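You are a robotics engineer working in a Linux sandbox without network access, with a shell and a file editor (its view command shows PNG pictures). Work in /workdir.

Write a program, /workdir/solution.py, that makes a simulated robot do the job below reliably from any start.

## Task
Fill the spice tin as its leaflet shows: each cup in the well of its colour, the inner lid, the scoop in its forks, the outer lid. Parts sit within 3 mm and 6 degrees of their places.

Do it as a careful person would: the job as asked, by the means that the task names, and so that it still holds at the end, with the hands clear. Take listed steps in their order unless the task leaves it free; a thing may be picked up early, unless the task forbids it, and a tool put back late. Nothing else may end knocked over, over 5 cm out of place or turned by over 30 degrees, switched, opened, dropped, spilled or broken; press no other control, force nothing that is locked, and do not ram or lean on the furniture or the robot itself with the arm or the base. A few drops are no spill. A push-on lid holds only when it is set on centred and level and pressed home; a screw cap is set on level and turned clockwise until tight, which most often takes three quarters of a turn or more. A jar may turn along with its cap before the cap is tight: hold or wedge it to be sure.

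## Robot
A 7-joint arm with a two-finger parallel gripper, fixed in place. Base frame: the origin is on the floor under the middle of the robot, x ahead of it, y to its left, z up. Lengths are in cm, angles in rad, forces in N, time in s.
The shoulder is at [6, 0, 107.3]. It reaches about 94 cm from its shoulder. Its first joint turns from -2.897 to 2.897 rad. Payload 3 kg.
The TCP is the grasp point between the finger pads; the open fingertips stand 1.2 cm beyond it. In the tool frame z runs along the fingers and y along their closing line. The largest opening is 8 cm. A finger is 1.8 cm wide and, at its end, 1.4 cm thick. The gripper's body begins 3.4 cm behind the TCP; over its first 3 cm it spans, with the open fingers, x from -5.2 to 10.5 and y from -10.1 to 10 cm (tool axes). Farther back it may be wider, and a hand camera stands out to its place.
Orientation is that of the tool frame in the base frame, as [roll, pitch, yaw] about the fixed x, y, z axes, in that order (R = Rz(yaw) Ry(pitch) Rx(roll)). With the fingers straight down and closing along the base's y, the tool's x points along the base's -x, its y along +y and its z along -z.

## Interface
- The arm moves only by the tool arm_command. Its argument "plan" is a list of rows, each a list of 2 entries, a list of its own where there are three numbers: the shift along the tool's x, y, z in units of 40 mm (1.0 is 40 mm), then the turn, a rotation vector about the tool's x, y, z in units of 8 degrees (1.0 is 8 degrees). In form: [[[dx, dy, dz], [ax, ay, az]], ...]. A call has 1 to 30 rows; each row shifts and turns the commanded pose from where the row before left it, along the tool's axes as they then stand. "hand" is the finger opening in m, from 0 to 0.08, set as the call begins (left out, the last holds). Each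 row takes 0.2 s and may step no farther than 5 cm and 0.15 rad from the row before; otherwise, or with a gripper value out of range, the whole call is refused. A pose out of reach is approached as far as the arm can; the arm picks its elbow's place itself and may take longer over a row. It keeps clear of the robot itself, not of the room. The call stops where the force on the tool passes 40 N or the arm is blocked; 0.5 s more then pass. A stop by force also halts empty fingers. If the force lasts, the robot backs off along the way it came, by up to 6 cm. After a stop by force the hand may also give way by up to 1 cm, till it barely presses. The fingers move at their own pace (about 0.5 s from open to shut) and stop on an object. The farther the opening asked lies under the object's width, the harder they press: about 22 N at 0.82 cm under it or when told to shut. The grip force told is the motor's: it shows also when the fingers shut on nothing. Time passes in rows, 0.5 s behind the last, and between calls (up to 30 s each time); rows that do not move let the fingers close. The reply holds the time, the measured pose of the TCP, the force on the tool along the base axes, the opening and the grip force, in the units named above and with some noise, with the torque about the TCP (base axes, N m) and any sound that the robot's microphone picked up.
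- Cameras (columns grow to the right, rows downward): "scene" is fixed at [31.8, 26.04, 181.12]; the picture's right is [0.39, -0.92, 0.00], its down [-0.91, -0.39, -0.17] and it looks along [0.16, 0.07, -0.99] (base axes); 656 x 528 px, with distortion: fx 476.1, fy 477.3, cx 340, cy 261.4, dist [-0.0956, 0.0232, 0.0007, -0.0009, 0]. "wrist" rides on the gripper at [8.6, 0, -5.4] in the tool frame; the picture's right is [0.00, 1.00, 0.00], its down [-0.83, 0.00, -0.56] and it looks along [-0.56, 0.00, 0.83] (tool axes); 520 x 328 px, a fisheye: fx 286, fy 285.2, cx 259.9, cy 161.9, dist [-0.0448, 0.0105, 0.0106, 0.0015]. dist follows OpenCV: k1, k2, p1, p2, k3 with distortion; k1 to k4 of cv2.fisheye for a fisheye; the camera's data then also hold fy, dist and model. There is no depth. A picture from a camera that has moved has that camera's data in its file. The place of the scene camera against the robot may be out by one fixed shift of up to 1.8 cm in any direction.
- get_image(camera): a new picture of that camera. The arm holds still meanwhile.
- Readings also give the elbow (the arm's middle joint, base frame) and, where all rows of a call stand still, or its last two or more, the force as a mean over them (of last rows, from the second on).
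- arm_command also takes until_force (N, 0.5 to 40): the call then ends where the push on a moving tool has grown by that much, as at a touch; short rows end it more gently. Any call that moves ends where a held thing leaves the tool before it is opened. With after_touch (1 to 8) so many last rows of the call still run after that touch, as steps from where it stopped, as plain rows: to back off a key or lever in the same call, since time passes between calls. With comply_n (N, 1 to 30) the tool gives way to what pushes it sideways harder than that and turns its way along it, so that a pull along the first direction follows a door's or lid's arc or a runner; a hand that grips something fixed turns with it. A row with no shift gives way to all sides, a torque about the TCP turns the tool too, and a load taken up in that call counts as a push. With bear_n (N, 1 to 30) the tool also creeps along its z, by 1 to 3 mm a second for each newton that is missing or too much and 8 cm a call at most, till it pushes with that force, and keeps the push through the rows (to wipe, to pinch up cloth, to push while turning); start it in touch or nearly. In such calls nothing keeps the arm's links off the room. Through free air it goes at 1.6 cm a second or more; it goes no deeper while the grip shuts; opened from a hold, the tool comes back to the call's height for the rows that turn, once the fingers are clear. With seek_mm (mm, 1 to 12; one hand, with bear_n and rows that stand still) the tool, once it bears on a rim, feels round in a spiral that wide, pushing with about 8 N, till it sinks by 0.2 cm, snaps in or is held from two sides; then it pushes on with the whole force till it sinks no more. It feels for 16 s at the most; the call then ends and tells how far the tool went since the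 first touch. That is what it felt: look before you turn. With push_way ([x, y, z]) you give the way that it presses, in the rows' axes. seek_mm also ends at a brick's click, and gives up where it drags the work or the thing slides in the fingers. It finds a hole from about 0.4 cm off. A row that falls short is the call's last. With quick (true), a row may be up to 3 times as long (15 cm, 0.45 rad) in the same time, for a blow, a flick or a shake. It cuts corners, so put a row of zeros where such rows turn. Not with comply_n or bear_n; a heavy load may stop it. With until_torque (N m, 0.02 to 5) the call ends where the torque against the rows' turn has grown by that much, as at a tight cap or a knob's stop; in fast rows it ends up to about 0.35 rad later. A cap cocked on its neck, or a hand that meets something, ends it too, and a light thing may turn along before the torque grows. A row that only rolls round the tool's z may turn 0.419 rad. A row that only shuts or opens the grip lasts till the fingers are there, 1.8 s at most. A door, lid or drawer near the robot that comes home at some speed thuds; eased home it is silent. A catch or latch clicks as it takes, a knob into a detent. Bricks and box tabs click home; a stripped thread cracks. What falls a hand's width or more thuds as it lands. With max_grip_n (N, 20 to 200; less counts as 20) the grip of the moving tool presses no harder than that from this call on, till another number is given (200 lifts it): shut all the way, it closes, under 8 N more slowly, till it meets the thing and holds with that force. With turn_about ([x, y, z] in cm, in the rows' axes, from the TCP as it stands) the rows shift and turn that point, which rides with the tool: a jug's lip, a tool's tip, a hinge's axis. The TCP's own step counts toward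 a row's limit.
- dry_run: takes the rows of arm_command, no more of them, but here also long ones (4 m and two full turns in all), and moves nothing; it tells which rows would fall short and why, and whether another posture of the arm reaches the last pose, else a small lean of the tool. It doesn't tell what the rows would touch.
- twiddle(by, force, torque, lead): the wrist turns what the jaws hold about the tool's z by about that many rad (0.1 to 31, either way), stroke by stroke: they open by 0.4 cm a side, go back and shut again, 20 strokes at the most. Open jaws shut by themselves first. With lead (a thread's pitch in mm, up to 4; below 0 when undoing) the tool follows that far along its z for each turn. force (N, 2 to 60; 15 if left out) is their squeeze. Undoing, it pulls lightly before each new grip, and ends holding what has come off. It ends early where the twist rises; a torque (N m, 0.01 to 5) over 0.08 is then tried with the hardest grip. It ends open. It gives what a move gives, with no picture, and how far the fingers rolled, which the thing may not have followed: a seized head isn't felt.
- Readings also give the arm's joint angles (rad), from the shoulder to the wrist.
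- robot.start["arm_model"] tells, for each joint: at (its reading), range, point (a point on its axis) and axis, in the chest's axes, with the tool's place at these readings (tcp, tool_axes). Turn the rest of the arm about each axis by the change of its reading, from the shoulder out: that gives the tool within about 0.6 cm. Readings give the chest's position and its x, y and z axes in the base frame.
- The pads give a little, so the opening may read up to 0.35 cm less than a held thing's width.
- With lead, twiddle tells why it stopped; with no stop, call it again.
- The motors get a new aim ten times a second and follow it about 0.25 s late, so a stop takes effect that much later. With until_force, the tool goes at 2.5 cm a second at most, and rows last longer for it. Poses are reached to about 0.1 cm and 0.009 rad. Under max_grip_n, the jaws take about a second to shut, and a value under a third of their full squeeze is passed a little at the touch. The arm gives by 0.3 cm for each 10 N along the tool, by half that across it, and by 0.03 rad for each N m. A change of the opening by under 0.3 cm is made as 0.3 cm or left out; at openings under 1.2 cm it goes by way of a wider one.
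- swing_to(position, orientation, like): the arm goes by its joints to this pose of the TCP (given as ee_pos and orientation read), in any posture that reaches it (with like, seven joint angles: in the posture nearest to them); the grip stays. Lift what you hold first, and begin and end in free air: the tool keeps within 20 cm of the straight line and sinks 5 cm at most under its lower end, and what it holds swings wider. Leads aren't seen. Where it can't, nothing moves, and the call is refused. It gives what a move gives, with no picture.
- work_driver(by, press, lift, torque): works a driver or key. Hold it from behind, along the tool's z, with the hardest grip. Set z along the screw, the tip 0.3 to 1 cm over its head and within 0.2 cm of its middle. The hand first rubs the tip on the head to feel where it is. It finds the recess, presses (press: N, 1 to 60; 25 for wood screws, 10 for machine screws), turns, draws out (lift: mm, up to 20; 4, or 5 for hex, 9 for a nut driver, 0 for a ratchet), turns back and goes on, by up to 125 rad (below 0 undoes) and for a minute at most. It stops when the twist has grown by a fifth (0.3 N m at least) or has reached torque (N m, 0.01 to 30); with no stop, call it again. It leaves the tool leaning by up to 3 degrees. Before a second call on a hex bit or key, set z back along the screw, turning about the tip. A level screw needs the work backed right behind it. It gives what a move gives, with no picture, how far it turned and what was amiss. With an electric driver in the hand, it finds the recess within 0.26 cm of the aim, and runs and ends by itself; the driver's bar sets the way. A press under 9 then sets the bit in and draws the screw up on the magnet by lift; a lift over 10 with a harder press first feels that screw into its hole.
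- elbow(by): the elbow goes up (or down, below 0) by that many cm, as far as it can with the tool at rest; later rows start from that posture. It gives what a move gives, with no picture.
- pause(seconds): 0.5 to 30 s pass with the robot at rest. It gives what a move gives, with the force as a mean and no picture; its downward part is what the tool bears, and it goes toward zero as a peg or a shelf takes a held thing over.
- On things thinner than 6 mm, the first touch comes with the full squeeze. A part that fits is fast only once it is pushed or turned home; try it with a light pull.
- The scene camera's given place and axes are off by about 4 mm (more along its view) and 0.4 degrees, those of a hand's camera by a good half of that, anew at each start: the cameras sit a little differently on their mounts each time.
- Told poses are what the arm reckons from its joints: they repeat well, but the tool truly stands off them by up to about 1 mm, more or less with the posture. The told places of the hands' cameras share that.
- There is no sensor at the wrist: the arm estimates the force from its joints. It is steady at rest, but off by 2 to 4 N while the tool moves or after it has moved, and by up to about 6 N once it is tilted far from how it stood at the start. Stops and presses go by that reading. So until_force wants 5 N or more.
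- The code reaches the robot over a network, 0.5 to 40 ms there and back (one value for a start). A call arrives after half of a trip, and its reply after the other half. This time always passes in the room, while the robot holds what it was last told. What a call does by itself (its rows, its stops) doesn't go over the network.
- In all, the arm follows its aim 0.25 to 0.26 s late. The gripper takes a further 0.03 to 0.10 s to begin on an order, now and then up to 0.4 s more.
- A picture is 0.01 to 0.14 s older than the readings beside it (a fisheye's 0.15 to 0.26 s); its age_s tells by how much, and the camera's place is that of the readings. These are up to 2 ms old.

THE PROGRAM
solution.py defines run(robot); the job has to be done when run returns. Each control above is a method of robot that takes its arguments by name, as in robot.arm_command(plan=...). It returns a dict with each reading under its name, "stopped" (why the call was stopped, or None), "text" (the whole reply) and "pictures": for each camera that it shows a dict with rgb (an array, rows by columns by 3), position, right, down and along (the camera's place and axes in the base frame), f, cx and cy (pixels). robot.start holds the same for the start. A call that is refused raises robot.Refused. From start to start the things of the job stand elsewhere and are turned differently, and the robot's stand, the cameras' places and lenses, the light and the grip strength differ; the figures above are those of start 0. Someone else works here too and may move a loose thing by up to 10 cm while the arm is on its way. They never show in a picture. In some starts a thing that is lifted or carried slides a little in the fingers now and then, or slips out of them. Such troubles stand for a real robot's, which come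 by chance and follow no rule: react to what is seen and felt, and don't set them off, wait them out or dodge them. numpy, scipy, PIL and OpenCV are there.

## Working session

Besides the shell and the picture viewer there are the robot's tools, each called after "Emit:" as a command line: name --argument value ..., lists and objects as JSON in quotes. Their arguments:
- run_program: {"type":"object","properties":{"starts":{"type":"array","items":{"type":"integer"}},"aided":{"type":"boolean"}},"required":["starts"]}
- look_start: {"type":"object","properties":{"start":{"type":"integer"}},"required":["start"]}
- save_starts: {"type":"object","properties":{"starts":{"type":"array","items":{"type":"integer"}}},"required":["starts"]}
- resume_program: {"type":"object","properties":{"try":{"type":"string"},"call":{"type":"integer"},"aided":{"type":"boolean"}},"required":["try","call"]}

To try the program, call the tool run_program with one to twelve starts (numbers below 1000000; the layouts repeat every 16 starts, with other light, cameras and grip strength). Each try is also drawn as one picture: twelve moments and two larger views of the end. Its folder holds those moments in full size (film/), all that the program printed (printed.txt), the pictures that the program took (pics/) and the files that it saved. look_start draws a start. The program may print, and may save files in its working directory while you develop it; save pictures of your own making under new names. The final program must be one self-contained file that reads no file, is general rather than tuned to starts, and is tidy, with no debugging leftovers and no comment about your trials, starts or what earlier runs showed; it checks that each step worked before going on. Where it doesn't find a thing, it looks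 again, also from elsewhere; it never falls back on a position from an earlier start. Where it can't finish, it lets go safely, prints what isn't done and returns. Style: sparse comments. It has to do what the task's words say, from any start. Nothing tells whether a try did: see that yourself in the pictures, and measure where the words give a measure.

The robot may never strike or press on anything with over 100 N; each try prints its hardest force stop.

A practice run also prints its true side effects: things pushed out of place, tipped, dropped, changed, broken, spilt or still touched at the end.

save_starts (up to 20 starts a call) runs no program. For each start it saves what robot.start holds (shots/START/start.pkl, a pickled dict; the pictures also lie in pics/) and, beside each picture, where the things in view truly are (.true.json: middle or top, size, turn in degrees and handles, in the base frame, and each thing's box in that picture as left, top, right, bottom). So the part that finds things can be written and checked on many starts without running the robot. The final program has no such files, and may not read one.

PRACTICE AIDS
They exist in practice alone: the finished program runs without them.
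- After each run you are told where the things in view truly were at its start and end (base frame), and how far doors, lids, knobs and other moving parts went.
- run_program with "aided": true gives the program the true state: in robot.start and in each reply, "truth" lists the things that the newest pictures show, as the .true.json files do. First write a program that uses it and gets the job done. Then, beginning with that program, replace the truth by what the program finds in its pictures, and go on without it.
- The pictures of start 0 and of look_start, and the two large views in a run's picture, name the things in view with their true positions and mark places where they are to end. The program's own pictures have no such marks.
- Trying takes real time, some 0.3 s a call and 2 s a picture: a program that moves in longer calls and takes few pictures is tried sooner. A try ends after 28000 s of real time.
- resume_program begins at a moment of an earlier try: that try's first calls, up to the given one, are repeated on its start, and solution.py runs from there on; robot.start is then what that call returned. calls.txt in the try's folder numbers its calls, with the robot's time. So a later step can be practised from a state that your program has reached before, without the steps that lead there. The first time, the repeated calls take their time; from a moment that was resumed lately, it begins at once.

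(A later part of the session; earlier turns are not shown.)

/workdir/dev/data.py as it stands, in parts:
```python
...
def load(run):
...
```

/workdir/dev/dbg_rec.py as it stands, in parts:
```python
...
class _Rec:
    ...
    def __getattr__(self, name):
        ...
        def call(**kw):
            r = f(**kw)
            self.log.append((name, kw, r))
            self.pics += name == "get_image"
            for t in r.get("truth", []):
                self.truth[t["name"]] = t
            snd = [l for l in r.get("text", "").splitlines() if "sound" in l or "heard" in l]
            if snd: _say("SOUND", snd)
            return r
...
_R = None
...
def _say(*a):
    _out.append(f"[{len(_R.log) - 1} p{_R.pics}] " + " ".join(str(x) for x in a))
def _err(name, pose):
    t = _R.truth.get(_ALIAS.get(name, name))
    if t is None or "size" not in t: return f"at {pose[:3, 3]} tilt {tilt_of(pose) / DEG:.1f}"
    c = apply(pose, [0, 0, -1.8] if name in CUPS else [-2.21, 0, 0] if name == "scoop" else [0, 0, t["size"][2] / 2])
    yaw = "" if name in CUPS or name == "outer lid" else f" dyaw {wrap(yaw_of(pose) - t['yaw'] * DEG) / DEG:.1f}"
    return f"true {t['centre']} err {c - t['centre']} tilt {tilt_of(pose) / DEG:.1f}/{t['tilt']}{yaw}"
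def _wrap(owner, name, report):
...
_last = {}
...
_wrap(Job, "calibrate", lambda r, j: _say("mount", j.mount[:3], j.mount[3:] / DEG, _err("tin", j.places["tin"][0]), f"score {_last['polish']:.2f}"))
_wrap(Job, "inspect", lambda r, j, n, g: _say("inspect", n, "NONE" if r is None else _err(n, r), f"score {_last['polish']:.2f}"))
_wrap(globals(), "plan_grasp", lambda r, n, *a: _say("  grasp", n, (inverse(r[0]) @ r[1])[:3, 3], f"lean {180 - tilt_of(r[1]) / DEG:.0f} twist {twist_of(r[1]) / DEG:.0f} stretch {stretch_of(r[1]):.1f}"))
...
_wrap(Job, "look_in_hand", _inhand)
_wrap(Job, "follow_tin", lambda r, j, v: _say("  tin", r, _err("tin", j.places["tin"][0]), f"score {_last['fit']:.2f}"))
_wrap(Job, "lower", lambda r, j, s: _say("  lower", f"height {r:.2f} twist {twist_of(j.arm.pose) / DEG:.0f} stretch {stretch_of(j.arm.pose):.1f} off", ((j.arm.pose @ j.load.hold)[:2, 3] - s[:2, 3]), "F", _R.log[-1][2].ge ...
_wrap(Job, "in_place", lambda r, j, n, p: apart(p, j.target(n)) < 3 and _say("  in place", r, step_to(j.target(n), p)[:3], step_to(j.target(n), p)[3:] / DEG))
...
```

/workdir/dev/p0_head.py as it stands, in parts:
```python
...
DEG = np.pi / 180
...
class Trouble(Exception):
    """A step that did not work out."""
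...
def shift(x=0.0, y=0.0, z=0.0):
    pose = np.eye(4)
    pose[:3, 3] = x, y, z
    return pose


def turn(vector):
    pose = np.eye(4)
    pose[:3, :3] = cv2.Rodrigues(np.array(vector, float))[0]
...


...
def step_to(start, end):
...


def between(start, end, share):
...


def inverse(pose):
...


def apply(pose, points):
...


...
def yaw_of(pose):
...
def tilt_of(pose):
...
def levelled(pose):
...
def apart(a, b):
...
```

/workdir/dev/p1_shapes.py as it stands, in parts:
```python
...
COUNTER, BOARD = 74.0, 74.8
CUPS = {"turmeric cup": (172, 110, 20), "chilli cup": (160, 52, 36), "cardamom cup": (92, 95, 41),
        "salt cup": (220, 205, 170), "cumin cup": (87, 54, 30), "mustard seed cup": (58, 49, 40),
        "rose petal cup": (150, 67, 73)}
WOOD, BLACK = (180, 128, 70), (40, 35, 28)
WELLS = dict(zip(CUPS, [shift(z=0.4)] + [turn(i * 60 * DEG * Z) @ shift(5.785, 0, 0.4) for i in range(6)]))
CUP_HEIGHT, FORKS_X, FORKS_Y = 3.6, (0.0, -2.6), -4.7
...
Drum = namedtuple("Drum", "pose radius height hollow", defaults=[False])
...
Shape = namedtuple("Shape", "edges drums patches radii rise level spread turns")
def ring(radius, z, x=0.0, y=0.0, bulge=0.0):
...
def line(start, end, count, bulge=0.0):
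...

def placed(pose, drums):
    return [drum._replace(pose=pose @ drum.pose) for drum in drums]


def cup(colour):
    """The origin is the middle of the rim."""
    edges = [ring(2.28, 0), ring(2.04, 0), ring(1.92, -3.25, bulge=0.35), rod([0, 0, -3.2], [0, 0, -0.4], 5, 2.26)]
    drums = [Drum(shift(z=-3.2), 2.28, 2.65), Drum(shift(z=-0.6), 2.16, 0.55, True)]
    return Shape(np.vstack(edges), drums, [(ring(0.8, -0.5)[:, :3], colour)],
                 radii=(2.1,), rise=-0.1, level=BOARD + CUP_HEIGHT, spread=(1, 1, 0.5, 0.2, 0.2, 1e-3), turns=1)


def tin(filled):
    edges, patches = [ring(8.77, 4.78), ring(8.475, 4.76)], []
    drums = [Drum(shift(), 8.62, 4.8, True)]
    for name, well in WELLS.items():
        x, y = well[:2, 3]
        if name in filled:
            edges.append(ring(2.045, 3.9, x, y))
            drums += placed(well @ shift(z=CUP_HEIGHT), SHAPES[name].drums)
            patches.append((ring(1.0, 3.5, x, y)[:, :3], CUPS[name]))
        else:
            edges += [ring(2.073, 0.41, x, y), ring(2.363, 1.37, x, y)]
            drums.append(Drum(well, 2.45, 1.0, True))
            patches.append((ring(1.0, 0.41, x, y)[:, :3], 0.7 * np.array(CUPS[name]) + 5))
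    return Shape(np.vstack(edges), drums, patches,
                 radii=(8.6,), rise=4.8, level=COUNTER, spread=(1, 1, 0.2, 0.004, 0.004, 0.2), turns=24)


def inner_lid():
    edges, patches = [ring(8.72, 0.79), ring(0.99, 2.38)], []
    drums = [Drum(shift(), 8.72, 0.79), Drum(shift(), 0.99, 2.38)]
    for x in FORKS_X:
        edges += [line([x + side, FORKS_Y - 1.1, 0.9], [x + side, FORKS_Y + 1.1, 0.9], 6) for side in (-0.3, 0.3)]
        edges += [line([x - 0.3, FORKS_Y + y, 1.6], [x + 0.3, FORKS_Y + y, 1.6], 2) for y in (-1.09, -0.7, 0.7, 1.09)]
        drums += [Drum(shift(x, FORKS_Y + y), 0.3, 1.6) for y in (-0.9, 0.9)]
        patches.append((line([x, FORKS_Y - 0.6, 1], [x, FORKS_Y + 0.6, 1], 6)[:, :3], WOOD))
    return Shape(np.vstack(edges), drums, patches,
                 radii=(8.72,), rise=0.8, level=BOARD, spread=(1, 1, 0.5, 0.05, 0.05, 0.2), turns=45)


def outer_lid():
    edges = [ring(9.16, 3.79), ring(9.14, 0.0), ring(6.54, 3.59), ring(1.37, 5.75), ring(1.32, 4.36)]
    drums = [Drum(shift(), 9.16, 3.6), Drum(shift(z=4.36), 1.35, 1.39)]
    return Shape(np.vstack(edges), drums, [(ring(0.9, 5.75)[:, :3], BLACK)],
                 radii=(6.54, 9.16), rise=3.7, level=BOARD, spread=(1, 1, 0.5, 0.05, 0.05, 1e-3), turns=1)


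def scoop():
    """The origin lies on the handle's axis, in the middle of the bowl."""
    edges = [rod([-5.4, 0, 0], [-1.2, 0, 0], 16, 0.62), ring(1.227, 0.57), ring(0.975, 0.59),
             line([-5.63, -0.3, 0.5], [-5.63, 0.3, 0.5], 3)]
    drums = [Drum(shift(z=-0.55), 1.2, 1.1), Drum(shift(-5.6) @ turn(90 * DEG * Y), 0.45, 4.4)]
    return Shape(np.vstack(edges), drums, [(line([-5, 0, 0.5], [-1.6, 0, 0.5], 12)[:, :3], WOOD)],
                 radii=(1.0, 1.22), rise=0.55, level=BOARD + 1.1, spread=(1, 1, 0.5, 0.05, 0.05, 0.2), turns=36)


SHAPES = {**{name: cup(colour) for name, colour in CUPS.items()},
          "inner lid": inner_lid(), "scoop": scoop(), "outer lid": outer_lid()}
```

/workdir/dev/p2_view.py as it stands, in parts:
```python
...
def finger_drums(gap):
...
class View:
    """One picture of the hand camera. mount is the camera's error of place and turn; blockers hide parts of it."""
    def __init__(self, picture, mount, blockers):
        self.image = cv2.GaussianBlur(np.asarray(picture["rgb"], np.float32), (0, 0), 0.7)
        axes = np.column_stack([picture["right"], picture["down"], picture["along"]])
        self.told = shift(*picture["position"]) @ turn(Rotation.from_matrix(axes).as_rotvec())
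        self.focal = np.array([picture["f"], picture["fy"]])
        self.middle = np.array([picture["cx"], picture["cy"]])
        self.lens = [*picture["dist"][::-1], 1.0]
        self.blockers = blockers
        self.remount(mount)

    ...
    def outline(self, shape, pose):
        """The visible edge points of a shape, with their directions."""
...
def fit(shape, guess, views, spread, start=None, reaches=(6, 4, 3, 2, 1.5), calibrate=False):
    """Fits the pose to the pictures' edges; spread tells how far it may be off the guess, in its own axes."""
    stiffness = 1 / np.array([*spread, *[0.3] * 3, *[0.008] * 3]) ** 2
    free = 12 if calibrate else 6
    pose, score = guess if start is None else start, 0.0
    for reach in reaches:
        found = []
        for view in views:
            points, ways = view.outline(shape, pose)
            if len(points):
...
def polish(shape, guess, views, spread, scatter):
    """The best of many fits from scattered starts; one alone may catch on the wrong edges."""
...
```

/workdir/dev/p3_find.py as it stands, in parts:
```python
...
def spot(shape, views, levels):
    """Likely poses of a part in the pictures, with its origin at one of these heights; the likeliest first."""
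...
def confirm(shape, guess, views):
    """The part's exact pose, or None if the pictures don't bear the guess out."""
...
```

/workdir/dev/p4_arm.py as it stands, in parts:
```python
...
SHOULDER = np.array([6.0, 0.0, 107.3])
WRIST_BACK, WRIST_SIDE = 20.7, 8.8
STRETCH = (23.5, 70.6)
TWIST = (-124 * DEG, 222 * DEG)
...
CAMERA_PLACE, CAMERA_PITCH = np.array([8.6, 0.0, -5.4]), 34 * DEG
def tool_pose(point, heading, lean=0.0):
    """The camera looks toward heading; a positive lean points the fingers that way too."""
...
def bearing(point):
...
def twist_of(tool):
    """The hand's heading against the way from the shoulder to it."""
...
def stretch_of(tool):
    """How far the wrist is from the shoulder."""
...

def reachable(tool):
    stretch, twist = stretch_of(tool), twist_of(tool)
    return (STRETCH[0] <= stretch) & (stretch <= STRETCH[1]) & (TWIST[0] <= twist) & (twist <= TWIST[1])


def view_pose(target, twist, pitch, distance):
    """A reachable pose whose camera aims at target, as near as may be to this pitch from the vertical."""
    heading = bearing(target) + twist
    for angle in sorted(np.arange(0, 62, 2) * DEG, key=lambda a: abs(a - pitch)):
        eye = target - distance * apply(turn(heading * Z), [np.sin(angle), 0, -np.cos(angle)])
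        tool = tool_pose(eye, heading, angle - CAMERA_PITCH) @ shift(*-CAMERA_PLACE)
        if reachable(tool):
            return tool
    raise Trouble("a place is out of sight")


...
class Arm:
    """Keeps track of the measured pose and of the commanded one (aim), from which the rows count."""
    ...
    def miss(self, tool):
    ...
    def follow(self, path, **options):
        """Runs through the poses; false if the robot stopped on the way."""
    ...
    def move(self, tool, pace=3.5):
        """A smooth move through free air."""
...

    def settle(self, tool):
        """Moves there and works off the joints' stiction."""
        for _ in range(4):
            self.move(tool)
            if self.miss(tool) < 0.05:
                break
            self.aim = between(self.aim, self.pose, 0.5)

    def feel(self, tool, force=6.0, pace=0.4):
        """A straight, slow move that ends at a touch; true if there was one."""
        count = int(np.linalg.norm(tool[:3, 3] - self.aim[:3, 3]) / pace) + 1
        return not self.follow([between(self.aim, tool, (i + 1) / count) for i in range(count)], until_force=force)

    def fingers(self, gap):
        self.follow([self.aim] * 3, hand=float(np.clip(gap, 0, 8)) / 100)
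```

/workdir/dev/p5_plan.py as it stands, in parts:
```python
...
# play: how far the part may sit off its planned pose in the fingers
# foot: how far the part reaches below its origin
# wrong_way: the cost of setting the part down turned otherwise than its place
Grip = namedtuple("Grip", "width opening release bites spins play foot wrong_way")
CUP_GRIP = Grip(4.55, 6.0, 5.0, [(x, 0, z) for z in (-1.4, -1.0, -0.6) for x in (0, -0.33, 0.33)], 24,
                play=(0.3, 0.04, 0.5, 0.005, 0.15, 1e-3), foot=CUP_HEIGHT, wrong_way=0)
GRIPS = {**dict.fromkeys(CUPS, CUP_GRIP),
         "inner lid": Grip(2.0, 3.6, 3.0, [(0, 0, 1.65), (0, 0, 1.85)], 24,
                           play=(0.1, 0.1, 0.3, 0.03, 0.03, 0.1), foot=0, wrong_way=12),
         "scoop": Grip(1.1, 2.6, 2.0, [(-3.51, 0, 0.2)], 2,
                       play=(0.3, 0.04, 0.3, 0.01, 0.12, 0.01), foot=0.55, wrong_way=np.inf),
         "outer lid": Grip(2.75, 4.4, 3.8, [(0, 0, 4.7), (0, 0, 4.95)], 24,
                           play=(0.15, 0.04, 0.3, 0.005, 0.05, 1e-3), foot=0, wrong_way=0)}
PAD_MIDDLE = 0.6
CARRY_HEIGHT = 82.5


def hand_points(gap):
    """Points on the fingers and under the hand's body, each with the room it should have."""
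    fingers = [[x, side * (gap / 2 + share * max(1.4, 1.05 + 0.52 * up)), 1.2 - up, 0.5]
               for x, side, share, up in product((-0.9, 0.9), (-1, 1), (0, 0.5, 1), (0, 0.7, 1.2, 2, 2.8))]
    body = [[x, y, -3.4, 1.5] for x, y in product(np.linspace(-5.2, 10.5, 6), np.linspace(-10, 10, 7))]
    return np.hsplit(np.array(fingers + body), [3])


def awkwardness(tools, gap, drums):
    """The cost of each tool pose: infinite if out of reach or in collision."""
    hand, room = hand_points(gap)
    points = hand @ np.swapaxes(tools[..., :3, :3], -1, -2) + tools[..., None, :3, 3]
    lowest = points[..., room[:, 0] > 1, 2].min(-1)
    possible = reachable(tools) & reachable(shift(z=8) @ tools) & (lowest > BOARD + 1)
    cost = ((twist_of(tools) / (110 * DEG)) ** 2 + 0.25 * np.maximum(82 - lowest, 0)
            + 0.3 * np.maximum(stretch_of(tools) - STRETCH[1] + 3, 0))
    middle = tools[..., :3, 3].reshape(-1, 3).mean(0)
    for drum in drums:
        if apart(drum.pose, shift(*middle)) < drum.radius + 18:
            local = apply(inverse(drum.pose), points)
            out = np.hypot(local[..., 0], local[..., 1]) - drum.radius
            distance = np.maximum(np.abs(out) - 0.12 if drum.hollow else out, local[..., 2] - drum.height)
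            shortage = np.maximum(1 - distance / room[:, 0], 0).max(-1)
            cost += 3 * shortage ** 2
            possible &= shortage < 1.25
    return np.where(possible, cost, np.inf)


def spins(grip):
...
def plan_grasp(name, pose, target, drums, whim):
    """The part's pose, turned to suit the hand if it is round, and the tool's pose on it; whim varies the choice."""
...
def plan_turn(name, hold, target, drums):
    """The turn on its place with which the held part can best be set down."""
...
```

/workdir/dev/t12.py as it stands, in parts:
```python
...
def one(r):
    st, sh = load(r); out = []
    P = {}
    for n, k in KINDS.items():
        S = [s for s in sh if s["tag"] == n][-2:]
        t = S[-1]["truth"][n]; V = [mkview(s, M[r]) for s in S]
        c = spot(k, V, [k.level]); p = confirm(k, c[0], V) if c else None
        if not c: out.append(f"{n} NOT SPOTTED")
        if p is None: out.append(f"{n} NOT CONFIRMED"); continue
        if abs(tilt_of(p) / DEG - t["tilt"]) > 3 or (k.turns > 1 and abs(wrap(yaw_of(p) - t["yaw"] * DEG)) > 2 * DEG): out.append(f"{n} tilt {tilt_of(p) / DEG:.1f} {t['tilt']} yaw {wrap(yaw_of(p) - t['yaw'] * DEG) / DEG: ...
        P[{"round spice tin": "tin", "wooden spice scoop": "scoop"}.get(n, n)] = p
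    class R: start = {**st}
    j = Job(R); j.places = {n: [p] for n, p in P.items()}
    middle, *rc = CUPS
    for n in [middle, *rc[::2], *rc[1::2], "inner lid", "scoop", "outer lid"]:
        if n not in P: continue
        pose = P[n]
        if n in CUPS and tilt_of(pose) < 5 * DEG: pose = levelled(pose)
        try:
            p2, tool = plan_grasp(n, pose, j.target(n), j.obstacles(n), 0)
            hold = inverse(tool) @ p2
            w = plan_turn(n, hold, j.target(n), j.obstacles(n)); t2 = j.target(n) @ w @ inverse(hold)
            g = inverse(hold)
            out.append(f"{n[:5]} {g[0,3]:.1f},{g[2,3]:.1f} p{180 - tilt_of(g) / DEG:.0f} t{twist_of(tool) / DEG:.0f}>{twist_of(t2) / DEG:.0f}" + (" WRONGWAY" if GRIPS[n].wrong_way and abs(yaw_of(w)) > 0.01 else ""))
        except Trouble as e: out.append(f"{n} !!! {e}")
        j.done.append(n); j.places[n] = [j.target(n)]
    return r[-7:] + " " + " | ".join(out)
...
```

```bash
cd /workdir/dev && python - <<'E'
s=open('p4_arm.py').read()
s=s.replace("STRETCH = (23.5, 70.6)","STRETCH = (23.5, 71.6)")
s=s.replace('''def reachable(tool):
    stretch, twist = stretch_of(tool), twist_of(tool)
    return (STRETCH[0] <= stretch) & (stretch <= STRETCH[1]) & (TWIST[0] <= twist) & (twist <= TWIST[1])''','''def reachable(tool, spare=0.0):
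    stretch, twist = stretch_of(tool), twist_of(tool)
    return (STRETCH[0] <= stretch) & (stretch <= STRETCH[1] - spare) & (TWIST[0] <= twist) & (twist <= TWIST[1])''')
s=s.replace("        if reachable(tool):\n            return tool","        if reachable(tool, spare=1):\n            return tool")
a=s.index('    def settle'); b=s.index('    def fingers')
s=s[:a]+'''    def settle(self, tool):
        """Moves there and works off the joints' stiction."""
        for _ in range(3):
            self.move(tool)
            if apart(self.pose, tool) < 0.06:
                break

    def feel(self, tool, force):
        """A straight, slow move that ends at a touch; true if there was one."""
        count = int(np.linalg.norm(tool[:3, 3] - self.aim[:3, 3]) / 0.4) + 1
        return not self.follow([between(self.aim, tool, (i + 1) / count) for i in range(count)], until_force=force)

    def at_height(self, z):
        return shift(z=z - self.aim[2, 3]) @ self.aim

'''+s[b:].rstrip()+"\n"
open('p4_arm.py','w').write(s)
s=open('p5_plan.py').read()
s=s.replace("STRETCH[1] + 3, 0))","STRETCH[1] + 4, 0))")
open('p5_plan.py','w').write(s)

s=open('p1_shapes.py').read()
a=s.index('def tin(filled)'); b=s.index('def inner_lid')
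s=s[:a]+s[b:]
s=s.rstrip()+'''


def tin(seated):
    """The tin with the parts that are in it, given as poses in its own axes."""
    edges, drums, patches = [ring(8.77, 4.78), ring(8.475, 4.76)], [Drum(shift(), 8.62, 4.8, True)], []
    if "inner lid" in seated:
        edges, seated = [ring(8.85, 3.4, bulge=-0.35)], {name: seated[name] for name in seated if name not in CUPS}
    else:
        for name, well in WELLS.items():
            drums.append(Drum(well, 2.45, 1.0, True))
            if name not in seated:
                edges += [ring(2.073, 0.41, *well[:2, 3]), ring(2.363, 1.37, *well[:2, 3])]
                patches.append((ring(1.0, 0.41, *well[:2, 3])[:, :3], 0.7 * np.array(CUPS[name]) + 5))
    for name, pose in seated.items():
        part = SHAPES[name]
        edges.append(np.hstack([apply(pose, part.edges[:, :3]), part.edges[:, 3:6] @ pose[:3, :3].T, part.edges[:, 6:]]))
        drums += placed(pose, part.drums)
        patches += [(apply(pose, points), colour) for points, colour in part.patches if len(points) == len(patches[0][0] if patches else points)]
    return Shape(np.vstack(edges), drums, patches,
                 radii=(8.65,), rise=4.9, level=COUNTER, spread=(1, 1, 0.2, 0.004, 0.004, 0.2), turns=48)
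'''
s=s.replace(" if len(points) == len(patches[0][0] if patches else points)]","]")
s=s.replace('''def placed(pose, drums):''','''def dab(radius, z, x=0.0, y=0.0):
    return np.array([[x + radius * np.cos(a), y + radius * np.sin(a), z] for a in np.arange(12) * 30 * DEG])


def streak(start, end):
    return np.linspace(start, end, 12)


def placed(pose, drums):''')
s=s.replace("(ring(0.8, -0.5)[:, :3], colour)","(dab(0.8, -0.5), colour)")
s=s.replace("(ring(1.0, 0.41, *well[:2, 3])[:, :3],","(dab(1.0, 0.41, *well[:2, 3]),")
s=s.replace("(line([x, FORKS_Y - 0.6, 1], [x, FORKS_Y + 0.6, 1], 6)[:, :3], WOOD)","(streak([x, FORKS_Y - 0.5, 1], [x, FORKS_Y + 0.5, 1]), WOOD)")
s=s.replace("(ring(0.9, 5.75)[:, :3], BLACK)","(dab(0.9, 5.75), BLACK)")
s=s.replace("(line([-5, 0, 0.5], [-1.6, 0, 0.5], 12)[:, :3], WOOD)","(streak([-4.9, 0, 0.5], [-1.7, 0, 0.5]), WOOD)")
s=s.replace("ring(8.85, 3.4, bulge=-0.35)","ring(9.0, 3.4, bulge=0.2)")
open('p1_shapes.py','w').write(s)
E
cat > p6_job.py <<'E'


# ---------------------------------------------------------------- the job

SEATS = {**{name: well @ shift(z=CUP_HEIGHT) for name, well in WELLS.items()},
         "inner lid": shift(z=4.3), "scoop": shift(2.21, FORKS_Y, 1.55), "outer lid": shift(z=3.5)}
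LIDS = ("inner lid", "outer lid")
SWEEP = [(40, 36, 112, 12), (13, 36, 112, 12), (-13, 36, 112, 12), (-40, 36, 112, 12),
         (-30, 52, 110, 25), (0, 52, 110, 25), (30, 52, 110, 25)]
CLEAR_HEIGHT = 89.0
Load = namedtuple("Load", "name hold source")


class Job:
    def __init__(self, robot):
        self.robot, self.arm = robot, Arm(robot)
        self.mount = np.zeros(6)
        self.places = {}
        self.seated = {}
        self.views = []
        self.surveys = 0
        self.load = None

    def shape(self, name):
        return tin(self.seated) if name == "tin" else SHAPES[name]

    def tin_pose(self):
        return levelled(self.places["tin"][0])

    def target(self, name):
        base = self.tin_pose() @ self.seated["inner lid"] if name == "scoop" else self.tin_pose()
        return base @ SEATS[name]

    def obstacles(self, name):
        return [drum for other, poses in self.places.items() if poses and other != name
                for drum in placed(poses[0], self.shape(other).drums)]

    # ------------------------------------------------------------ looking

    def look(self):
        picture = self.robot.get_image(camera="wrist")["pictures"]["wrist"]
        return View(picture, self.mount, placed(self.arm.pose, finger_drums(self.arm.gap)))

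    def look_at(self, pose, twist, distance, pitch=28):
        self.arm.move(view_pose(pose[:3, 3], twist * DEG, pitch * DEG, distance))
        return self.look()

    def survey(self):
        """Sweeps over the counter where the scene camera points, and notes likely places of what is left to do."""
        scene = self.robot.start["pictures"]["scene"]
        aimed = scene["position"] + scene["along"] * (BOARD - scene["position"][2]) / scene["along"][2]
        aside = (0, 12, -12)[self.surveys % 3]
        self.surveys += 1
        views = []
        for way, radius, height, pitch in SWEEP:
            heading = bearing(aimed) + (way + aside) * DEG
            eye = apply(shift(*SHOULDER[:2]) @ turn(heading * Z), [radius, 0, height])
            self.arm.move(tool_pose(eye, heading, pitch * DEG - CAMERA_PITCH) @ shift(*-CAMERA_PLACE))
            views.append(self.look())
        for name in ["tin", *SHAPES]:
            if name not in self.seated:
                shape = self.shape(name)
                self.places[name] = spot(shape, views, [shape.level])[:3] or self.places.get(name, [])

    def inspect(self, name, guess):
        """Looks closely from two sides, and follows the part if it has moved; None if it is not about."""
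        shape = self.shape(name)
        levels = [shape.level] + [guess[2, 3]] * int(abs(guess[2, 3] - shape.level) > 1)
        for _ in range(3):
            middle = guess @ shift(z=shape.rise)
            self.views = [self.look_at(middle, twist, 16 + max(shape.radii) * 0.8) for twist in (-35, 35)]
            poses = (confirm(shape, pose, self.views) for pose in spot(shape, self.views, levels)[:2])
            pose = next((pose for pose in poses if pose is not None), None)
            if pose is not None and apart(pose, guess) < 4:
                return pose
            poses = [pose] if pose is not None else spot(shape, [self.look_at(middle, 0, 32, 20)], levels)
            if not poses:
                return None
            guess = poses[0]
        return None

    def locate(self, name):
        for attempt in range(3):
            if attempt:
                self.survey()
            for guess in self.places[name]:
                pose = self.inspect(name, guess)
                if pose is not None:
                    self.places[name] = [pose]
                    return pose
        raise Trouble(f"the {name} was not found")

    def calibrate(self):
        """Learns how the camera sits on the hand from views all round the tin."""
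        shape = self.shape("tin")
        for _ in range(3):
            guess = next(iter(self.places["tin"]), None)
            if guess is not None:
                guess = shift(*guess[:2, 3], COUNTER) @ turn(yaw_of(guess) * Z)
                views = [self.look_at(guess @ shift(z=2.4), *view) for view in [(-80, 21), (10, 25, 15), (100, 21)]]
                pose, _ = fit(shape, guess, views, (1, 1, 0.05, 0.002, 0.002, 0.1),
                              reaches=(10, 8, 6, 4, 3, 2, 1.5, 1.5), calibrate=True)
                if confirm(shape, pose, views) is not None:
                    self.mount, self.places["tin"] = views[0].mount, [pose]
                    return
            self.survey()
        raise Trouble("the tin was not found")

    def refit_tin(self, views):
        """The tin's pose if it is about where it was, else None."""
        pose, score = fit(self.shape("tin"), self.places["tin"][0], views, (0.3, 0.3, 0.05, 0.003, 0.003, 0.02))
        return pose if score > 0.42 else None

    def look_in_hand(self):
        """Measures how the part sits in the fingers; gives the view, with the part as a blocker."""
        self.check_grip()
        name, hold, _ = self.load
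        view, play = self.look(), np.array(GRIPS[name].play)
        pose, score = polish(SHAPES[name], self.arm.pose @ hold, [view], play, play * (play > 0.045))
        if score > 0.3:
            self.load = self.load._replace(hold=inverse(self.arm.pose) @ pose)
        view.blockers += placed(self.arm.pose @ self.load.hold, SHAPES[name].drums)
        return view

    def follow_tin(self):
        """Brings the tin's place up to date while a part is held over it; false if it has moved far."""
        shape, last = self.shape("tin"), self.places["tin"][0]
        pose = self.refit_tin([self.look_in_hand()])
        if pose is None:
            self.arm.move(shift(z=8) @ self.arm.aim)
            view = self.look_in_hand()
            poses = spot(shape, [view], [shape.level])
            pose = confirm(shape, poses[0], [view]) if poses else None
        if pose is None:
            self.put_back()
            self.locate("tin")
            raise Trouble("the tin had moved")
        self.places["tin"] = [pose]
        return apart(pose, last) < 1

    def peek_past_lid(self):
        """A held lid hides what is under it, so the tin is checked from beside."""
        name, view, shape, last = self.load.name, self.look_in_hand(), self.shape("tin"), self.places["tin"][0]
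        beside = shift(*last[:2, 3], CLEAR_HEIGHT - 2) @ turn(bearing(last[:3, 3]) * Z) @ shift(-14)
        tools = [beside @ way @ inverse(self.load.hold) for way in spins(GRIPS[name])]
        self.arm.move(max(tools, key=lambda tool: reachable(tool, spare=1) * (
            len(view.outline(shape, self.arm.pose @ inverse(tool) @ last)[0]) / (1 + abs(twist_of(tool)) / 20))), pace=2.5)
        pose = self.refit_tin([self.look_in_hand()])
        if pose is None or apart(pose, last) > 0.4:
            self.put_back()
            self.locate("tin")
            raise Trouble("the tin had moved")

    # ------------------------------------------------------------ handling

    def over(self, tool, part, name):
        """The tool's pose with the part lifted clear of all else."""
        return shift(z=max(CARRY_HEIGHT + GRIPS[name].foot - part[2, 3], 3)) @ tool

    def take(self, name, pose, whim):
        grip, shape = GRIPS[name], SHAPES[name]
        if tilt_of(pose) < 5 * DEG and name in CUPS:
            pose = levelled(pose)
        pose, tool = plan_grasp(name, pose, self.target(name), self.obstacles(name), whim)
        grasp = inverse(pose) @ tool
        self.arm.move(self.over(tool, pose, name))
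        self.arm.fingers(grip.opening)
        self.arm.move(pose @ shift(z=3.5) @ grasp)
        pose, score = fit(shape, pose, [self.look()], (0.15, 0.15, 0.05, 0.01, 0.01, min(0.02, shape.spread[5])))
        if score < 0.35:
            raise Trouble(f"the {name} has moved")
        self.arm.move(pose @ shift(z=3) @ grasp)
        if self.arm.feel(pose @ grasp, 8) and self.arm.miss(pose @ grasp) > 0.3:
            raise Trouble(f"the way down to the {name} is blocked")
        self.arm.settle(pose @ grasp)
        self.arm.fingers(0)
        self.load = Load(name, inverse(grasp), pose)
        self.look_in_hand()
        self.arm.move(self.over(self.arm.aim, pose, name), pace=1.5)
        self.check_grip()

    def check_grip(self):
        name, hold, _ = self.load
        if self.arm.gap < 0.5 * GRIPS[name].width:
            self.load = None
            self.places[name] = [shift(*(self.arm.pose @ hold)[:2, 3], SHAPES[name].level)]
            raise Trouble(f"the {name} is not in the fingers")

    def line_up(self):
        """Brings the held part just over its place; gives the pose that it is to end in."""
        name = self.load.name
        for _ in range(3):
            way = plan_turn(name, self.load.hold, self.target(name), self.obstacles(name))
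            seat = self.target(name) @ way
            self.arm.move(self.over(seat @ inverse(self.load.hold), seat, name), pace=2.5)
            if name in LIDS or self.follow_tin():
                seat = self.target(name) @ way
                self.arm.move(shift(z=GRIPS[name].depth + 1.2) @ seat @ inverse(self.load.hold))
                self.look_in_hand()
                return seat
        raise Trouble("the tin keeps moving")

    def lower(self, seat):
        """Lowers the part till it bears; gives how high over the seat it stands."""
        tool, depth = seat @ inverse(self.load.hold), GRIPS[self.load.name].depth
        self.arm.settle(shift(z=depth + 0.6) @ tool)
        for force in (6, 9):
            touched = self.arm.feel(self.arm.at_height(tool[2, 3] - 0.8), force)
            self.check_grip()
            height = self.arm.pose[2, 3] - tool[2, 3]
            if height < 0.25:
                break
        return height if touched else -np.inf

    def let_go(self):
        name, hold, _ = self.load
        self.arm.fingers(GRIPS[name].release)
        self.places[name], self.load = [self.arm.pose @ hold], None
        self.stand_off()

    def stand_off(self):
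        self.arm.feel(shift(z=2.5) @ self.arm.aim, 10)
        self.arm.move(self.arm.at_height(max(self.arm.aim[2, 3], CLEAR_HEIGHT)))
        self.arm.fingers(8)

    def deliver(self):
        name = self.load.name
        if name in LIDS:
            self.peek_past_lid()
        for nudge in [(0, 0), (0, 0), (0.12, 0), (-0.06, 0.1), (-0.06, -0.1)]:
            seat = self.line_up()
            height = self.lower(shift(*nudge) @ seat)
            if -0.6 < height < GRIPS[name].proud:
                return self.let_go()
            self.arm.move(self.over(self.arm.aim, self.arm.pose @ self.load.hold, name), pace=1.5)
            if height < 0:
                break
        raise Trouble(f"the {name} does not go into its place")

    def press_lid(self, force):
        knob = self.places["outer lid"][0] @ shift(z=5.75)
        tool = tool_pose(knob[:3, 3] + FINGERTIP * Z, bearing(knob[:3, 3]))
        self.arm.move(shift(z=4) @ tool)
        self.arm.fingers(0)
        self.arm.settle(shift(z=1) @ tool)
        self.arm.feel(shift(z=-3) @ tool, force)
        self.arm.follow([self.arm.aim] * 3)
        self.stand_off()

    def put_back(self):
        name, hold, source = self.load
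        self.arm.move(self.over(self.arm.aim, self.arm.pose @ hold, name))
        self.arm.move(self.over(source @ inverse(hold), source, name), pace=2.5)
        self.look_in_hand()
        self.lower(source)
        self.let_go()

    def in_place(self, name, pose):
        if name not in LIDS:
            for view in self.views:
                view.blockers += placed(pose, SHAPES[name].drums)
            moved_tin = self.refit_tin(self.views) if apart(pose, self.target(name)) < 2 else None
            if moved_tin is not None:
                self.places["tin"] = [moved_tin]
        error = step_to(self.target(name), pose)
        askew = abs(error[5]) > 4 * DEG and GRIPS[name].wrong_way > 0
        return np.hypot(*error[:2]) < 0.3 and abs(error[2]) < 0.35 and tilt_of(pose) < 5 * DEG and not askew

    def put(self, name):
        for attempt in range(6):
            try:
                pose = self.locate(name)
                if self.in_place(name, pose):
                    seat = inverse(self.tin_pose()) @ (levelled(pose) if name == "inner lid" else self.target(name))
                    self.seated[name] = seat
                    del self.places[name]
                    return
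                self.take(name, pose, whim=0.5 * attempt)
                self.deliver()
                if name == "outer lid":
                    self.press_lid(30)
            except Trouble as trouble:
                print(f"Trying again: {trouble}.")
                self.recover()
        raise Trouble(f"the {name} could not be put in its place")

    def recover(self):
        try:
            if self.load:
                self.check_grip()
                return self.put_back()
        except Trouble as trouble:
            print(f"Also: {trouble}.")
            if self.load:
                self.arm.feel(self.arm.at_height(COUNTER + FINGERTIP), 6)
                return self.let_go()
        self.stand_off()

    def work(self):
        self.arm.fingers(8)
        self.survey()
        self.calibrate()
        middle, *ring_cups = CUPS
        for name in [middle, *ring_cups[::2], *ring_cups[1::2], "inner lid", "scoop", "outer lid"]:
            self.put(name)


def run(robot):
    job = Job(robot)
    try:
        job.work()
    except Trouble as trouble:
        print(f"Stopped: {trouble}. Not done: {', '.join(name for name in SHAPES if name not in job.seated)}.")
E
python - <<'E'
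s=open('/workdir/dev/p5_plan.py').read()
a=s.index('# foot:'); b=s.index('def hand_points')
s=s[:a]+'''# foot: how far the part reaches below its origin
# depth: how far it sinks into its place
# proud: how high over its place it may stand to be let go
# wrong_way: the cost of setting the part down turned otherwise than its place
Grip = namedtuple("Grip", "width opening release bites spins play foot depth proud wrong_way")
CUP_GRIP = Grip(4.55, 6.0, 5.0, [(x, 0, z) for z in (-1.4, -1.0, -0.6) for x in (0, -0.33, 0.33)], 24,
                play=(0.3, 0.04, 0.5, 0.005, 0.15, 1e-3), foot=CUP_HEIGHT, depth=1.0, proud=0.45, wrong_way=0)
GRIPS = {**dict.fromkeys(CUPS, CUP_GRIP),
         "inner lid": Grip(2.0, 3.6, 3.0, [(0, 0, 1.65), (0, 0, 1.85)], 24,
                           play=(0.1, 0.1, 0.3, 0.03, 0.03, 0.1), foot=0, depth=0.6, proud=0.3, wrong_way=12),
         "scoop": Grip(1.1, 2.6, 2.0, [(-3.51, 0, 0.2)], 2,
                       play=(0.3, 0.04, 0.3, 0.01, 0.12, 0.01), foot=0.55, depth=0.7, proud=0.3, wrong_way=np.inf),
         "outer lid": Grip(2.75, 4.4, 3.8, [(0, 0, 4.7), (0, 0, 4.95)], 24,
                           play=(0.15, 0.04, 0.3, 0.005, 0.05, 1e-3), foot=0, depth=1.6, proud=1.0, wrong_way=0)}
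PAD_MIDDLE, FINGERTIP = 0.6, 1.2
CARRY_HEIGHT = 82.5


'''+s[b:]
s=s.replace("1.2 - up, 0.5]","FINGERTIP - up, 0.5]")
open('/workdir/dev/p5_plan.py','w').write(s)
s=open('/workdir/dev/dbg_rec.py').read()
a=s.index('_wrap(Job, "follow_tin"'); b=s.index('_wrap(Job, "lower"')
s=s[:a]+'''def _tin(r, j, v):
    _R.notes.append(("tin", _R.pics, dict(j.seated), j.places["tin"][0] if r is None else r, j.mount))
    _say("  tin", "NONE" if r is None else _err("tin", r), f"score {_last['fit']:.2f}")
_wrap(Job, "refit_tin", _tin)
_wrap(Job, "press_lid", lambda r, j, f: _say("  press", [(l[2]["ee_pos"][2], l[2]["ft_force"]) for l in _R.log[-6:-3]]))
'''+s[b:]
s=s.replace('''_wrap(Job, "inspect", lambda r, j, n, g: _say(''','''_wrap(Job, "inspect", lambda r, j, n, g: _R.notes.append(("inspect", _R.pics, n, g if r is None else r, j.mount)) or _say(''')
s=s.replace('''if "sound" in l or "heard" in l]''','''if any(w in l for w in ("sound", "heard", "click", "thud", "stopped")) and "as much as was asked" not in l]''')
open('/workdir/dev/dbg_rec.py','w').write(s)
E
sed -i 's/tin(\[\])/tin({})/' lib.py; sed -i 's/j.done.append(n); j.places\[n\] = \[j.target(n)\]/j.seated[n] = inverse(j.tin_pose()) @ j.target(n); del j.places[n]/' t12.py; ./build.sh; OMP_NUM_THREADS=1 OPENBLAS_NUM_THREADS=1 python t12.py
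```

```text
1010 ../solution.py
start16 turme 0.0,-0.8 p0 t7>4 | chill 0.0,-0.4 p0 t-3>17 | salt  0.0,-0.4 p0 t5>-45 | musta 0.0,-0.4 p0 t-3>85 | carda 0.3,0.0 p0 t6>73 | cumin -0.3,-0.0 p0 t-46>21 | rose  0.3,0.0 p0 t9>-37 | inner -0.0,2.4 p4 t-6>49 | scoop -3.5,0.8 p0 t-106>24 | outer -0.0,5.3 p0 t3>4
start17 turme 0.0,-0.8 p0 t18>2 | chill -0.0,-0.4 p0 t-27>-84 | salt  0.0,-0.4 p0 t-1>30 | musta 0.0,-0.4 p0 t3>-30 | carda 0.3,0.0 p0 t2>-26 | cumin 0.2,-0.0 p8 t58>87 | rose  -0.3,-0.0 p0 t-3>35 | inner -0.0,2.4 p0 t79>-88 | scoop -3.5,0.8 p0 t68>91 | outer -0.0,5.3 p4 t-7>2
start18 turme 0.0,-0.8 p0 t-6>-2 | chill -0.0,-0.4 p0 t-2>54 | salt  0.0,-0.4 p0 t-37>-2 | musta 0.0,-0.4 p0 t-13>-57 | carda -0.3,-0.0 p0 t-2>-67 | cumin -0.3,-0.0 p0 t2>63 | rose  0.3,0.0 p0 t-1>-2 | inner -0.0,2.5 p0 t11>-2 | scoop -3.5,0.8 p0 t-114>61 | outer -0.0,5.3 p0 t-6>-2
start19 turme 0.0,-0.8 p0 t-3>-6 | chill 0.0,-0.4 p0 t-6>-7 | salt  0.0,-0.4 p0 t0>-61 | musta 0.0,-0.4 p0 t6>50 | carda -0.3,-0.0 p0 t96>59 | cumin 0.3,0.0 p0 t2>-5 | rose  -0.3,-0.0 p0 t-3>-71 | inner -0.1,2.4 p20 t-11>99 | scoop -3.5,0.8 p0 t60>-10 | outer 0.0,5.3 p0 t3>-6
_start4 cardamom cup tilt 19.6 23 yaw 39.4 | rose petal cup tilt 20.4 15 yaw 131.5 | turme 0.0,-0.8 p0 t-7>6 | chill -0.0,-0.4 p0 t-4>-80 | salt  0.0,-0.4 p0 t-3>33 | musta 0.0,-0.4 p0 t-11>-26 | carda 0.3,-0.0 p0 t30>-22 | cumin -0.3,-0.0 p0 t4>-89 | rose  -0.3,-0.0 p0 t30>39 | inner -0.0,2.5 p0 t-18>6 | scoop -3.5,0.8 p0 t68>95 | outer -0.0,5.3 p0 t-3>6
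start21 turme 0.0,-0.8 p0 t-6>-7 | chill -0.0,-0.4 p0 t6>-7 | salt  0.0,-0.4 p0 t1>-72 | musta 0.0,-0.4 p0 t2>57 | carda 0.3,0.0 p0 t-7>49 | cumin -0.3,-0.0 p0 t3>-8 | rose  0.3,0.0 p0 t26>-62 | inner -0.0,2.5 p0 t78>-82 | scoop -3.5,0.8 p0 t-117>-3 | outer 0.0,5.3 p0 t-6>-7
_start6 salt cup tilt 3.2 0 yaw -156.0 | turme 0.0,-0.8 p0 t-9>6 | chill 0.0,-0.4 p0 t7>19 | salt  0.0,-0.4 p0 t3>-43 | musta 0.0,-0.4 p0 t-7>87 | carda 0.3,0.0 p0 t3>75 | cumin -0.3,-0.0 p0 t-2>24 | rose  0.3,0.0 p0 t-4>-35 | inner -0.0,2.4 p4 t-45>81 | scoop -3.5,0.8 p0 t-108>26 | outer 0.4,5.4 p40 t174>6
start23 turme 0.0,-0.8 p0 t-7>-2 | chill -0.0,-0.4 p0 t36>-87 | salt  0.0,-0.4 p0 t25>26 | musta 0.0,-0.4 p0 t6>-35 | carda 0.3,-0.0 p4 t84>-29 | cumin 0.3,0.0 p0 t5>83 | rose  -0.3,-0.0 p0 t72>31 | inner -0.0,2.5 p0 t43>-32 | scoop -3.5,0.8 p0 t59>87 | outer -0.0,5.3 p0 t7>-2
start24 turme 0.0,-0.8 p0 t4>-7 | chill 0.0,-0.4 p0 t-2>62 | salt  0.0,-0.4 p0 t-39>9 | musta 0.0,-0.4 p0 t-1>-48 | carda -0.3,-0.0 p0 t5>-58 | cumin -0.3,-0.0 p0 t-6>74 | rose  0.3,0.0 p0 t5>7 | inner -0.0,2.5 p0 t89>-82 | scoop -3.5,0.8 p0 t66>-109 | outer 0.0,5.3 p0 t1>-7
start25 turme 0.0,-0.8 p0 t-4>-5 | chill 0.0,-0.4 p0 t-23>11 | salt  -0.0,-0.4 p0 t3>-46 | musta 0.0,-0.4 p0 t-12>65 | carda -0.3,-0.0 p0 t-4>76 | cumin 0.3,0.0 p0 t-13>9 | rose  -0.3,-0.0 p0 t4>-55 | inner -0.0,2.4 p0 t28>-35 | scoop -3.5,0.8 p0 t68>5 | outer -0.2,5.5 p24 t-1>-5
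start10 turme 0.1,-0.4 p8 t-36>2 | chill 0.0,-0.4 p0 t-35>-83 | salt  -0.0,-0.4 p0 t3>29 | musta 0.0,-0.4 p0 t-62>-31 | carda 0.3,0.0 p0 t-5>-26 | cumin 0.3,0.0 p0 t20>86 | rose  -0.3,-0.0 p0 t87>35 | inner -0.0,2.5 p0 t-9>17 | scoop -3.5,0.8 p0 t62>91 | outer -0.2,5.5 p16 t-8>2
start27 turme 0.1,-0.4 p8 t7>4 | chill 0.0,-0.4 p0 t-5>85 | salt  0.0,-0.4 p0 t2>17 | musta 0.0,-0.4 p0 t-27>-46 | carda 0.3,0.0 p0 t-3>-37 | cumin 0.3,0.0 p0 t-5>72 | rose  -0.3,-0.0 p0 t-1>21 | inner -0.0,2.5 p0 t-6>19 | scoop -3.5,0.8 p0 t57>76 | outer -0.0,5.3 p0 t-6>4
start28 turme 0.0,-0.8 p0 t-1>-3 | chill -0.0,-0.4 p0 t-6>-19 | salt  0.0,-0.4 p0 t-3>-74 | musta 0.0,-0.4 p0 t-0>39 | carda -0.3,-0.0 p0 t1>46 | cumin 0.3,-0.0 p4 t4>-16 | rose  -0.3,-0.0 p0 t-7>-82 | inner -0.0,2.5 p0 t48>-48 | scoop -3.5,0.8 p0 t76>-21 | outer -0.2,5.5 p16 t-1>-3
start29 chilli cup tilt 3.5 0 yaw 109.2 | wooden spice scoop tilt 0.7 0 yaw -4.6 | turme 0.0,-0.8 p0 t5>5 | chill 0.0,-0.4 p0 t-1>89 | salt  0.0,-0.4 p0 t-32>39 | musta 0.0,-0.4 p0 t14>-23 | carda -0.3,-0.0 p0 t-1>-28 | cumin 0.3,0.0 p0 t-6>-79 | rose  0.3,0.0 p0 t6>32 | inner 0.0,2.4 p0 t-54>50 | scoop -3.5,0.8 p0 t70>-84 | outer -0.0,5.3 p4 t-6>5
start30 cardamom cup tilt 20.3 17 yaw 167.3 | turme 0.0,-0.8 p0 t-7>1 | chill 0.0,-0.4 p0 t4>1 | salt  0.0,-0.4 p0 t-5>-55 | musta 0.0,-0.4 p0 t-5>56 | carda -0.3,-0.0 p0 t-50>66 | cumin 0.3,0.0 p0 t7>1 | rose  -0.3,-0.0 p0 t2>-64 | inner -0.0,2.5 p0 t42>-29 | scoop -3.5,0.8 p0 t67>-3 | outer 0.0,5.3 p0 t-7>1
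start15 turme -0.0,-0.8 p0 t5>2 | chill 0.0,-0.4 p0 t-7>-12 | salt  0.0,-0.4 p0 t25>-80 | musta 0.0,-0.4 p0 t36>52 | carda 0.5,-0.4 p12 t2>42 | cumin -0.1,-0.1 p24 t-5>-15 | rose  0.3,0.0 p0 t7>-67 | inner -0.0,2.4 p0 t-55>62 | scoop -3.5,0.8 p0 t42>172 | outer -0.0,5.3 p0 t-2>2
```

Emit:
run_program --starts '[0,6]' --aided true

```text
start 0: the program ran to its end; ended at 835 s after 510 calls; force stops 1, the hardest at 40 N; side effects: none; picture: runs/010_start0/film.png
truly, at the start (base frame, cm): round spice tin middle [53.0, 28.9, 76.4], turned 51.0 degrees; turmeric cup middle [55.9, 7.4, 76.6], turned 87.0 degrees; chilli cup middle [43.2, 41.5, 76.6], turned -26.0 degrees; cardamom cup middle [71.1, -7.4, 76.6], turned -116.0 degrees; salt cup middle [24.8, 52.4, 76.6], turned -107.0 degrees; cumin cup middle [59.6, 0.2, 76.3], turned 156.0 degrees; mustard seed cup middle [27.9, 42.5, 76.6], turned -57.0 degrees; rose petal cup middle [70.9, 7.3, 76.6], turned -45.0 degrees; inner lid middle [42.9, 67.6, 75.9], turned 25.0 degrees; wooden spice scoop middle [34.3, 49.5, 75.9], turned -44.0 degrees; outer lid middle [79.8, 16.2, 77.7], turned -45.0 degrees; tiffin lid middle [16.4, 58.5, 75.4], turned 135.0 degrees; red tiffin tin middle [5.4, 62.3, 76.3], turned -45.0 degrees
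truly, at the end (base frame, cm): round spice tin middle [53.1, 28.9, 76.4], turned 51.0 degrees; inner lid middle [53.2, 28.9, 79.4], turned 49.0 degrees; wooden spice scoop middle [44.7, 44.2, 75.3], turned 10.0 degrees; outer lid middle [79.8, 16.2, 77.7], turned -45.0 degrees; spice board middle [37.2, 52.2, 74.7], turned -45.0 degrees; tiffin lid middle [16.4, 58.5, 75.4], turned 135.0 degrees; blue napkin middle [25.7, 74.4, 76.6], its own corners [[24.4, 75.5, 74.0], [33.2, 79.3, 74.5], [24.9, 81.5, 74.1], [17.8, 73.8, 74.7]], 14% lying open; spice tin leaflet middle [80.5, 54.4, 87.3], turned -39.0 degrees; red tiffin tin middle [5.4, 62.3, 76.3], turned -45.0 degrees
Trying again: a move was stopped (stopped in row 11: the held thing left the tool; the commanded pose is now the measured one).
Also: the inner lid is not in the fingers.
Trying again: a move was stopped (stopped in row 11: the held thing left the tool; the commanded pose is now the measured one).
Also: the scoop is not in the fingers.
Trying again: no room to set the scoop down.
Trying again: no room to set the scoop down.
Trying again: no room to set the scoop down.
Trying again: no room to set the scoop down.
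Trying again: no room to set the scoop down.
Stopped: the scoop could not be put in its place. Not done: scoop, outer lid.
cpu 38.9 pics 133 calls 511

start 6: the program ran to its end; ended at 819 s after 461 calls; force stops 1, the hardest at 40 N; side effects: none; picture: runs/010_start6/film.png
truly, at the start (base frame, cm): round spice tin middle [49.6, 39.2, 76.4], turned 63.0 degrees; turmeric cup middle [60.2, 23.9, 76.6], turned -48.0 degrees; chilli cup middle [29.2, 56.4, 76.6], turned -43.0 degrees; cardamom cup middle [71.9, 14.5, 76.6], turned 71.0 degrees; salt cup middle [26.3, 63.1, 76.6], turned 156.0 degrees; cumin cup middle [65.3, 18.1, 76.6], turned -48.0 degrees; mustard seed cup middle [14.8, 60.2, 75.8], turned 176.0 degrees; rose petal cup middle [70.8, 22.9, 76.6], turned -48.0 degrees; inner lid middle [42.8, 71.1, 76.0], turned -43.0 degrees; wooden spice scoop middle [35.2, 62.5, 75.9], turned -43.0 degrees; outer lid middle [88.6, 32.4, 77.6], turned 133.0 degrees; red tiffin tin middle [5.4, 76.4, 76.3], turned -45.0 degrees; tiffin lid middle [16.4, 72.7, 75.4], turned 135.0 degrees
truly, at the end (base frame, cm): round spice tin middle [49.6, 39.3, 76.4], turned 63.0 degrees; inner lid middle [49.7, 39.3, 79.4], turned 64.0 degrees; wooden spice scoop middle [36.5, 61.8, 75.9], turned -43.0 degrees; outer lid middle [88.6, 32.4, 77.6], turned 133.0 degrees; spice board middle [37.7, 65.6, 74.7], turned -43.0 degrees; tiffin lid middle [16.4, 72.7, 75.4], turned 135.0 degrees; blue napkin middle [25.7, 88.5, 76.6], its own corners [[24.4, 89.7, 74.0], [33.2, 93.4, 74.5], [24.9, 95.6, 74.1], [17.8, 88.0, 74.7]], 14% lying open; red tiffin tin middle [5.4, 76.4, 76.3], turned -45.0 degrees; spice tin leaflet middle [77.3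, 70.8, 87.3], turned -42.0 degrees
Trying again: the chilli cup has moved.
Trying again: no room to set the scoop down.
Trying again: no room to set the scoop down.
Trying again: no room to set the scoop down.
Trying again: no room to set the scoop down.
Trying again: no room to set the scoop down.
Trying again: no room to set the scoop down.
Stopped: the scoop could not be put in its place. Not done: scoop, outer lid.
cpu 39.2 pics 122 calls 462
```

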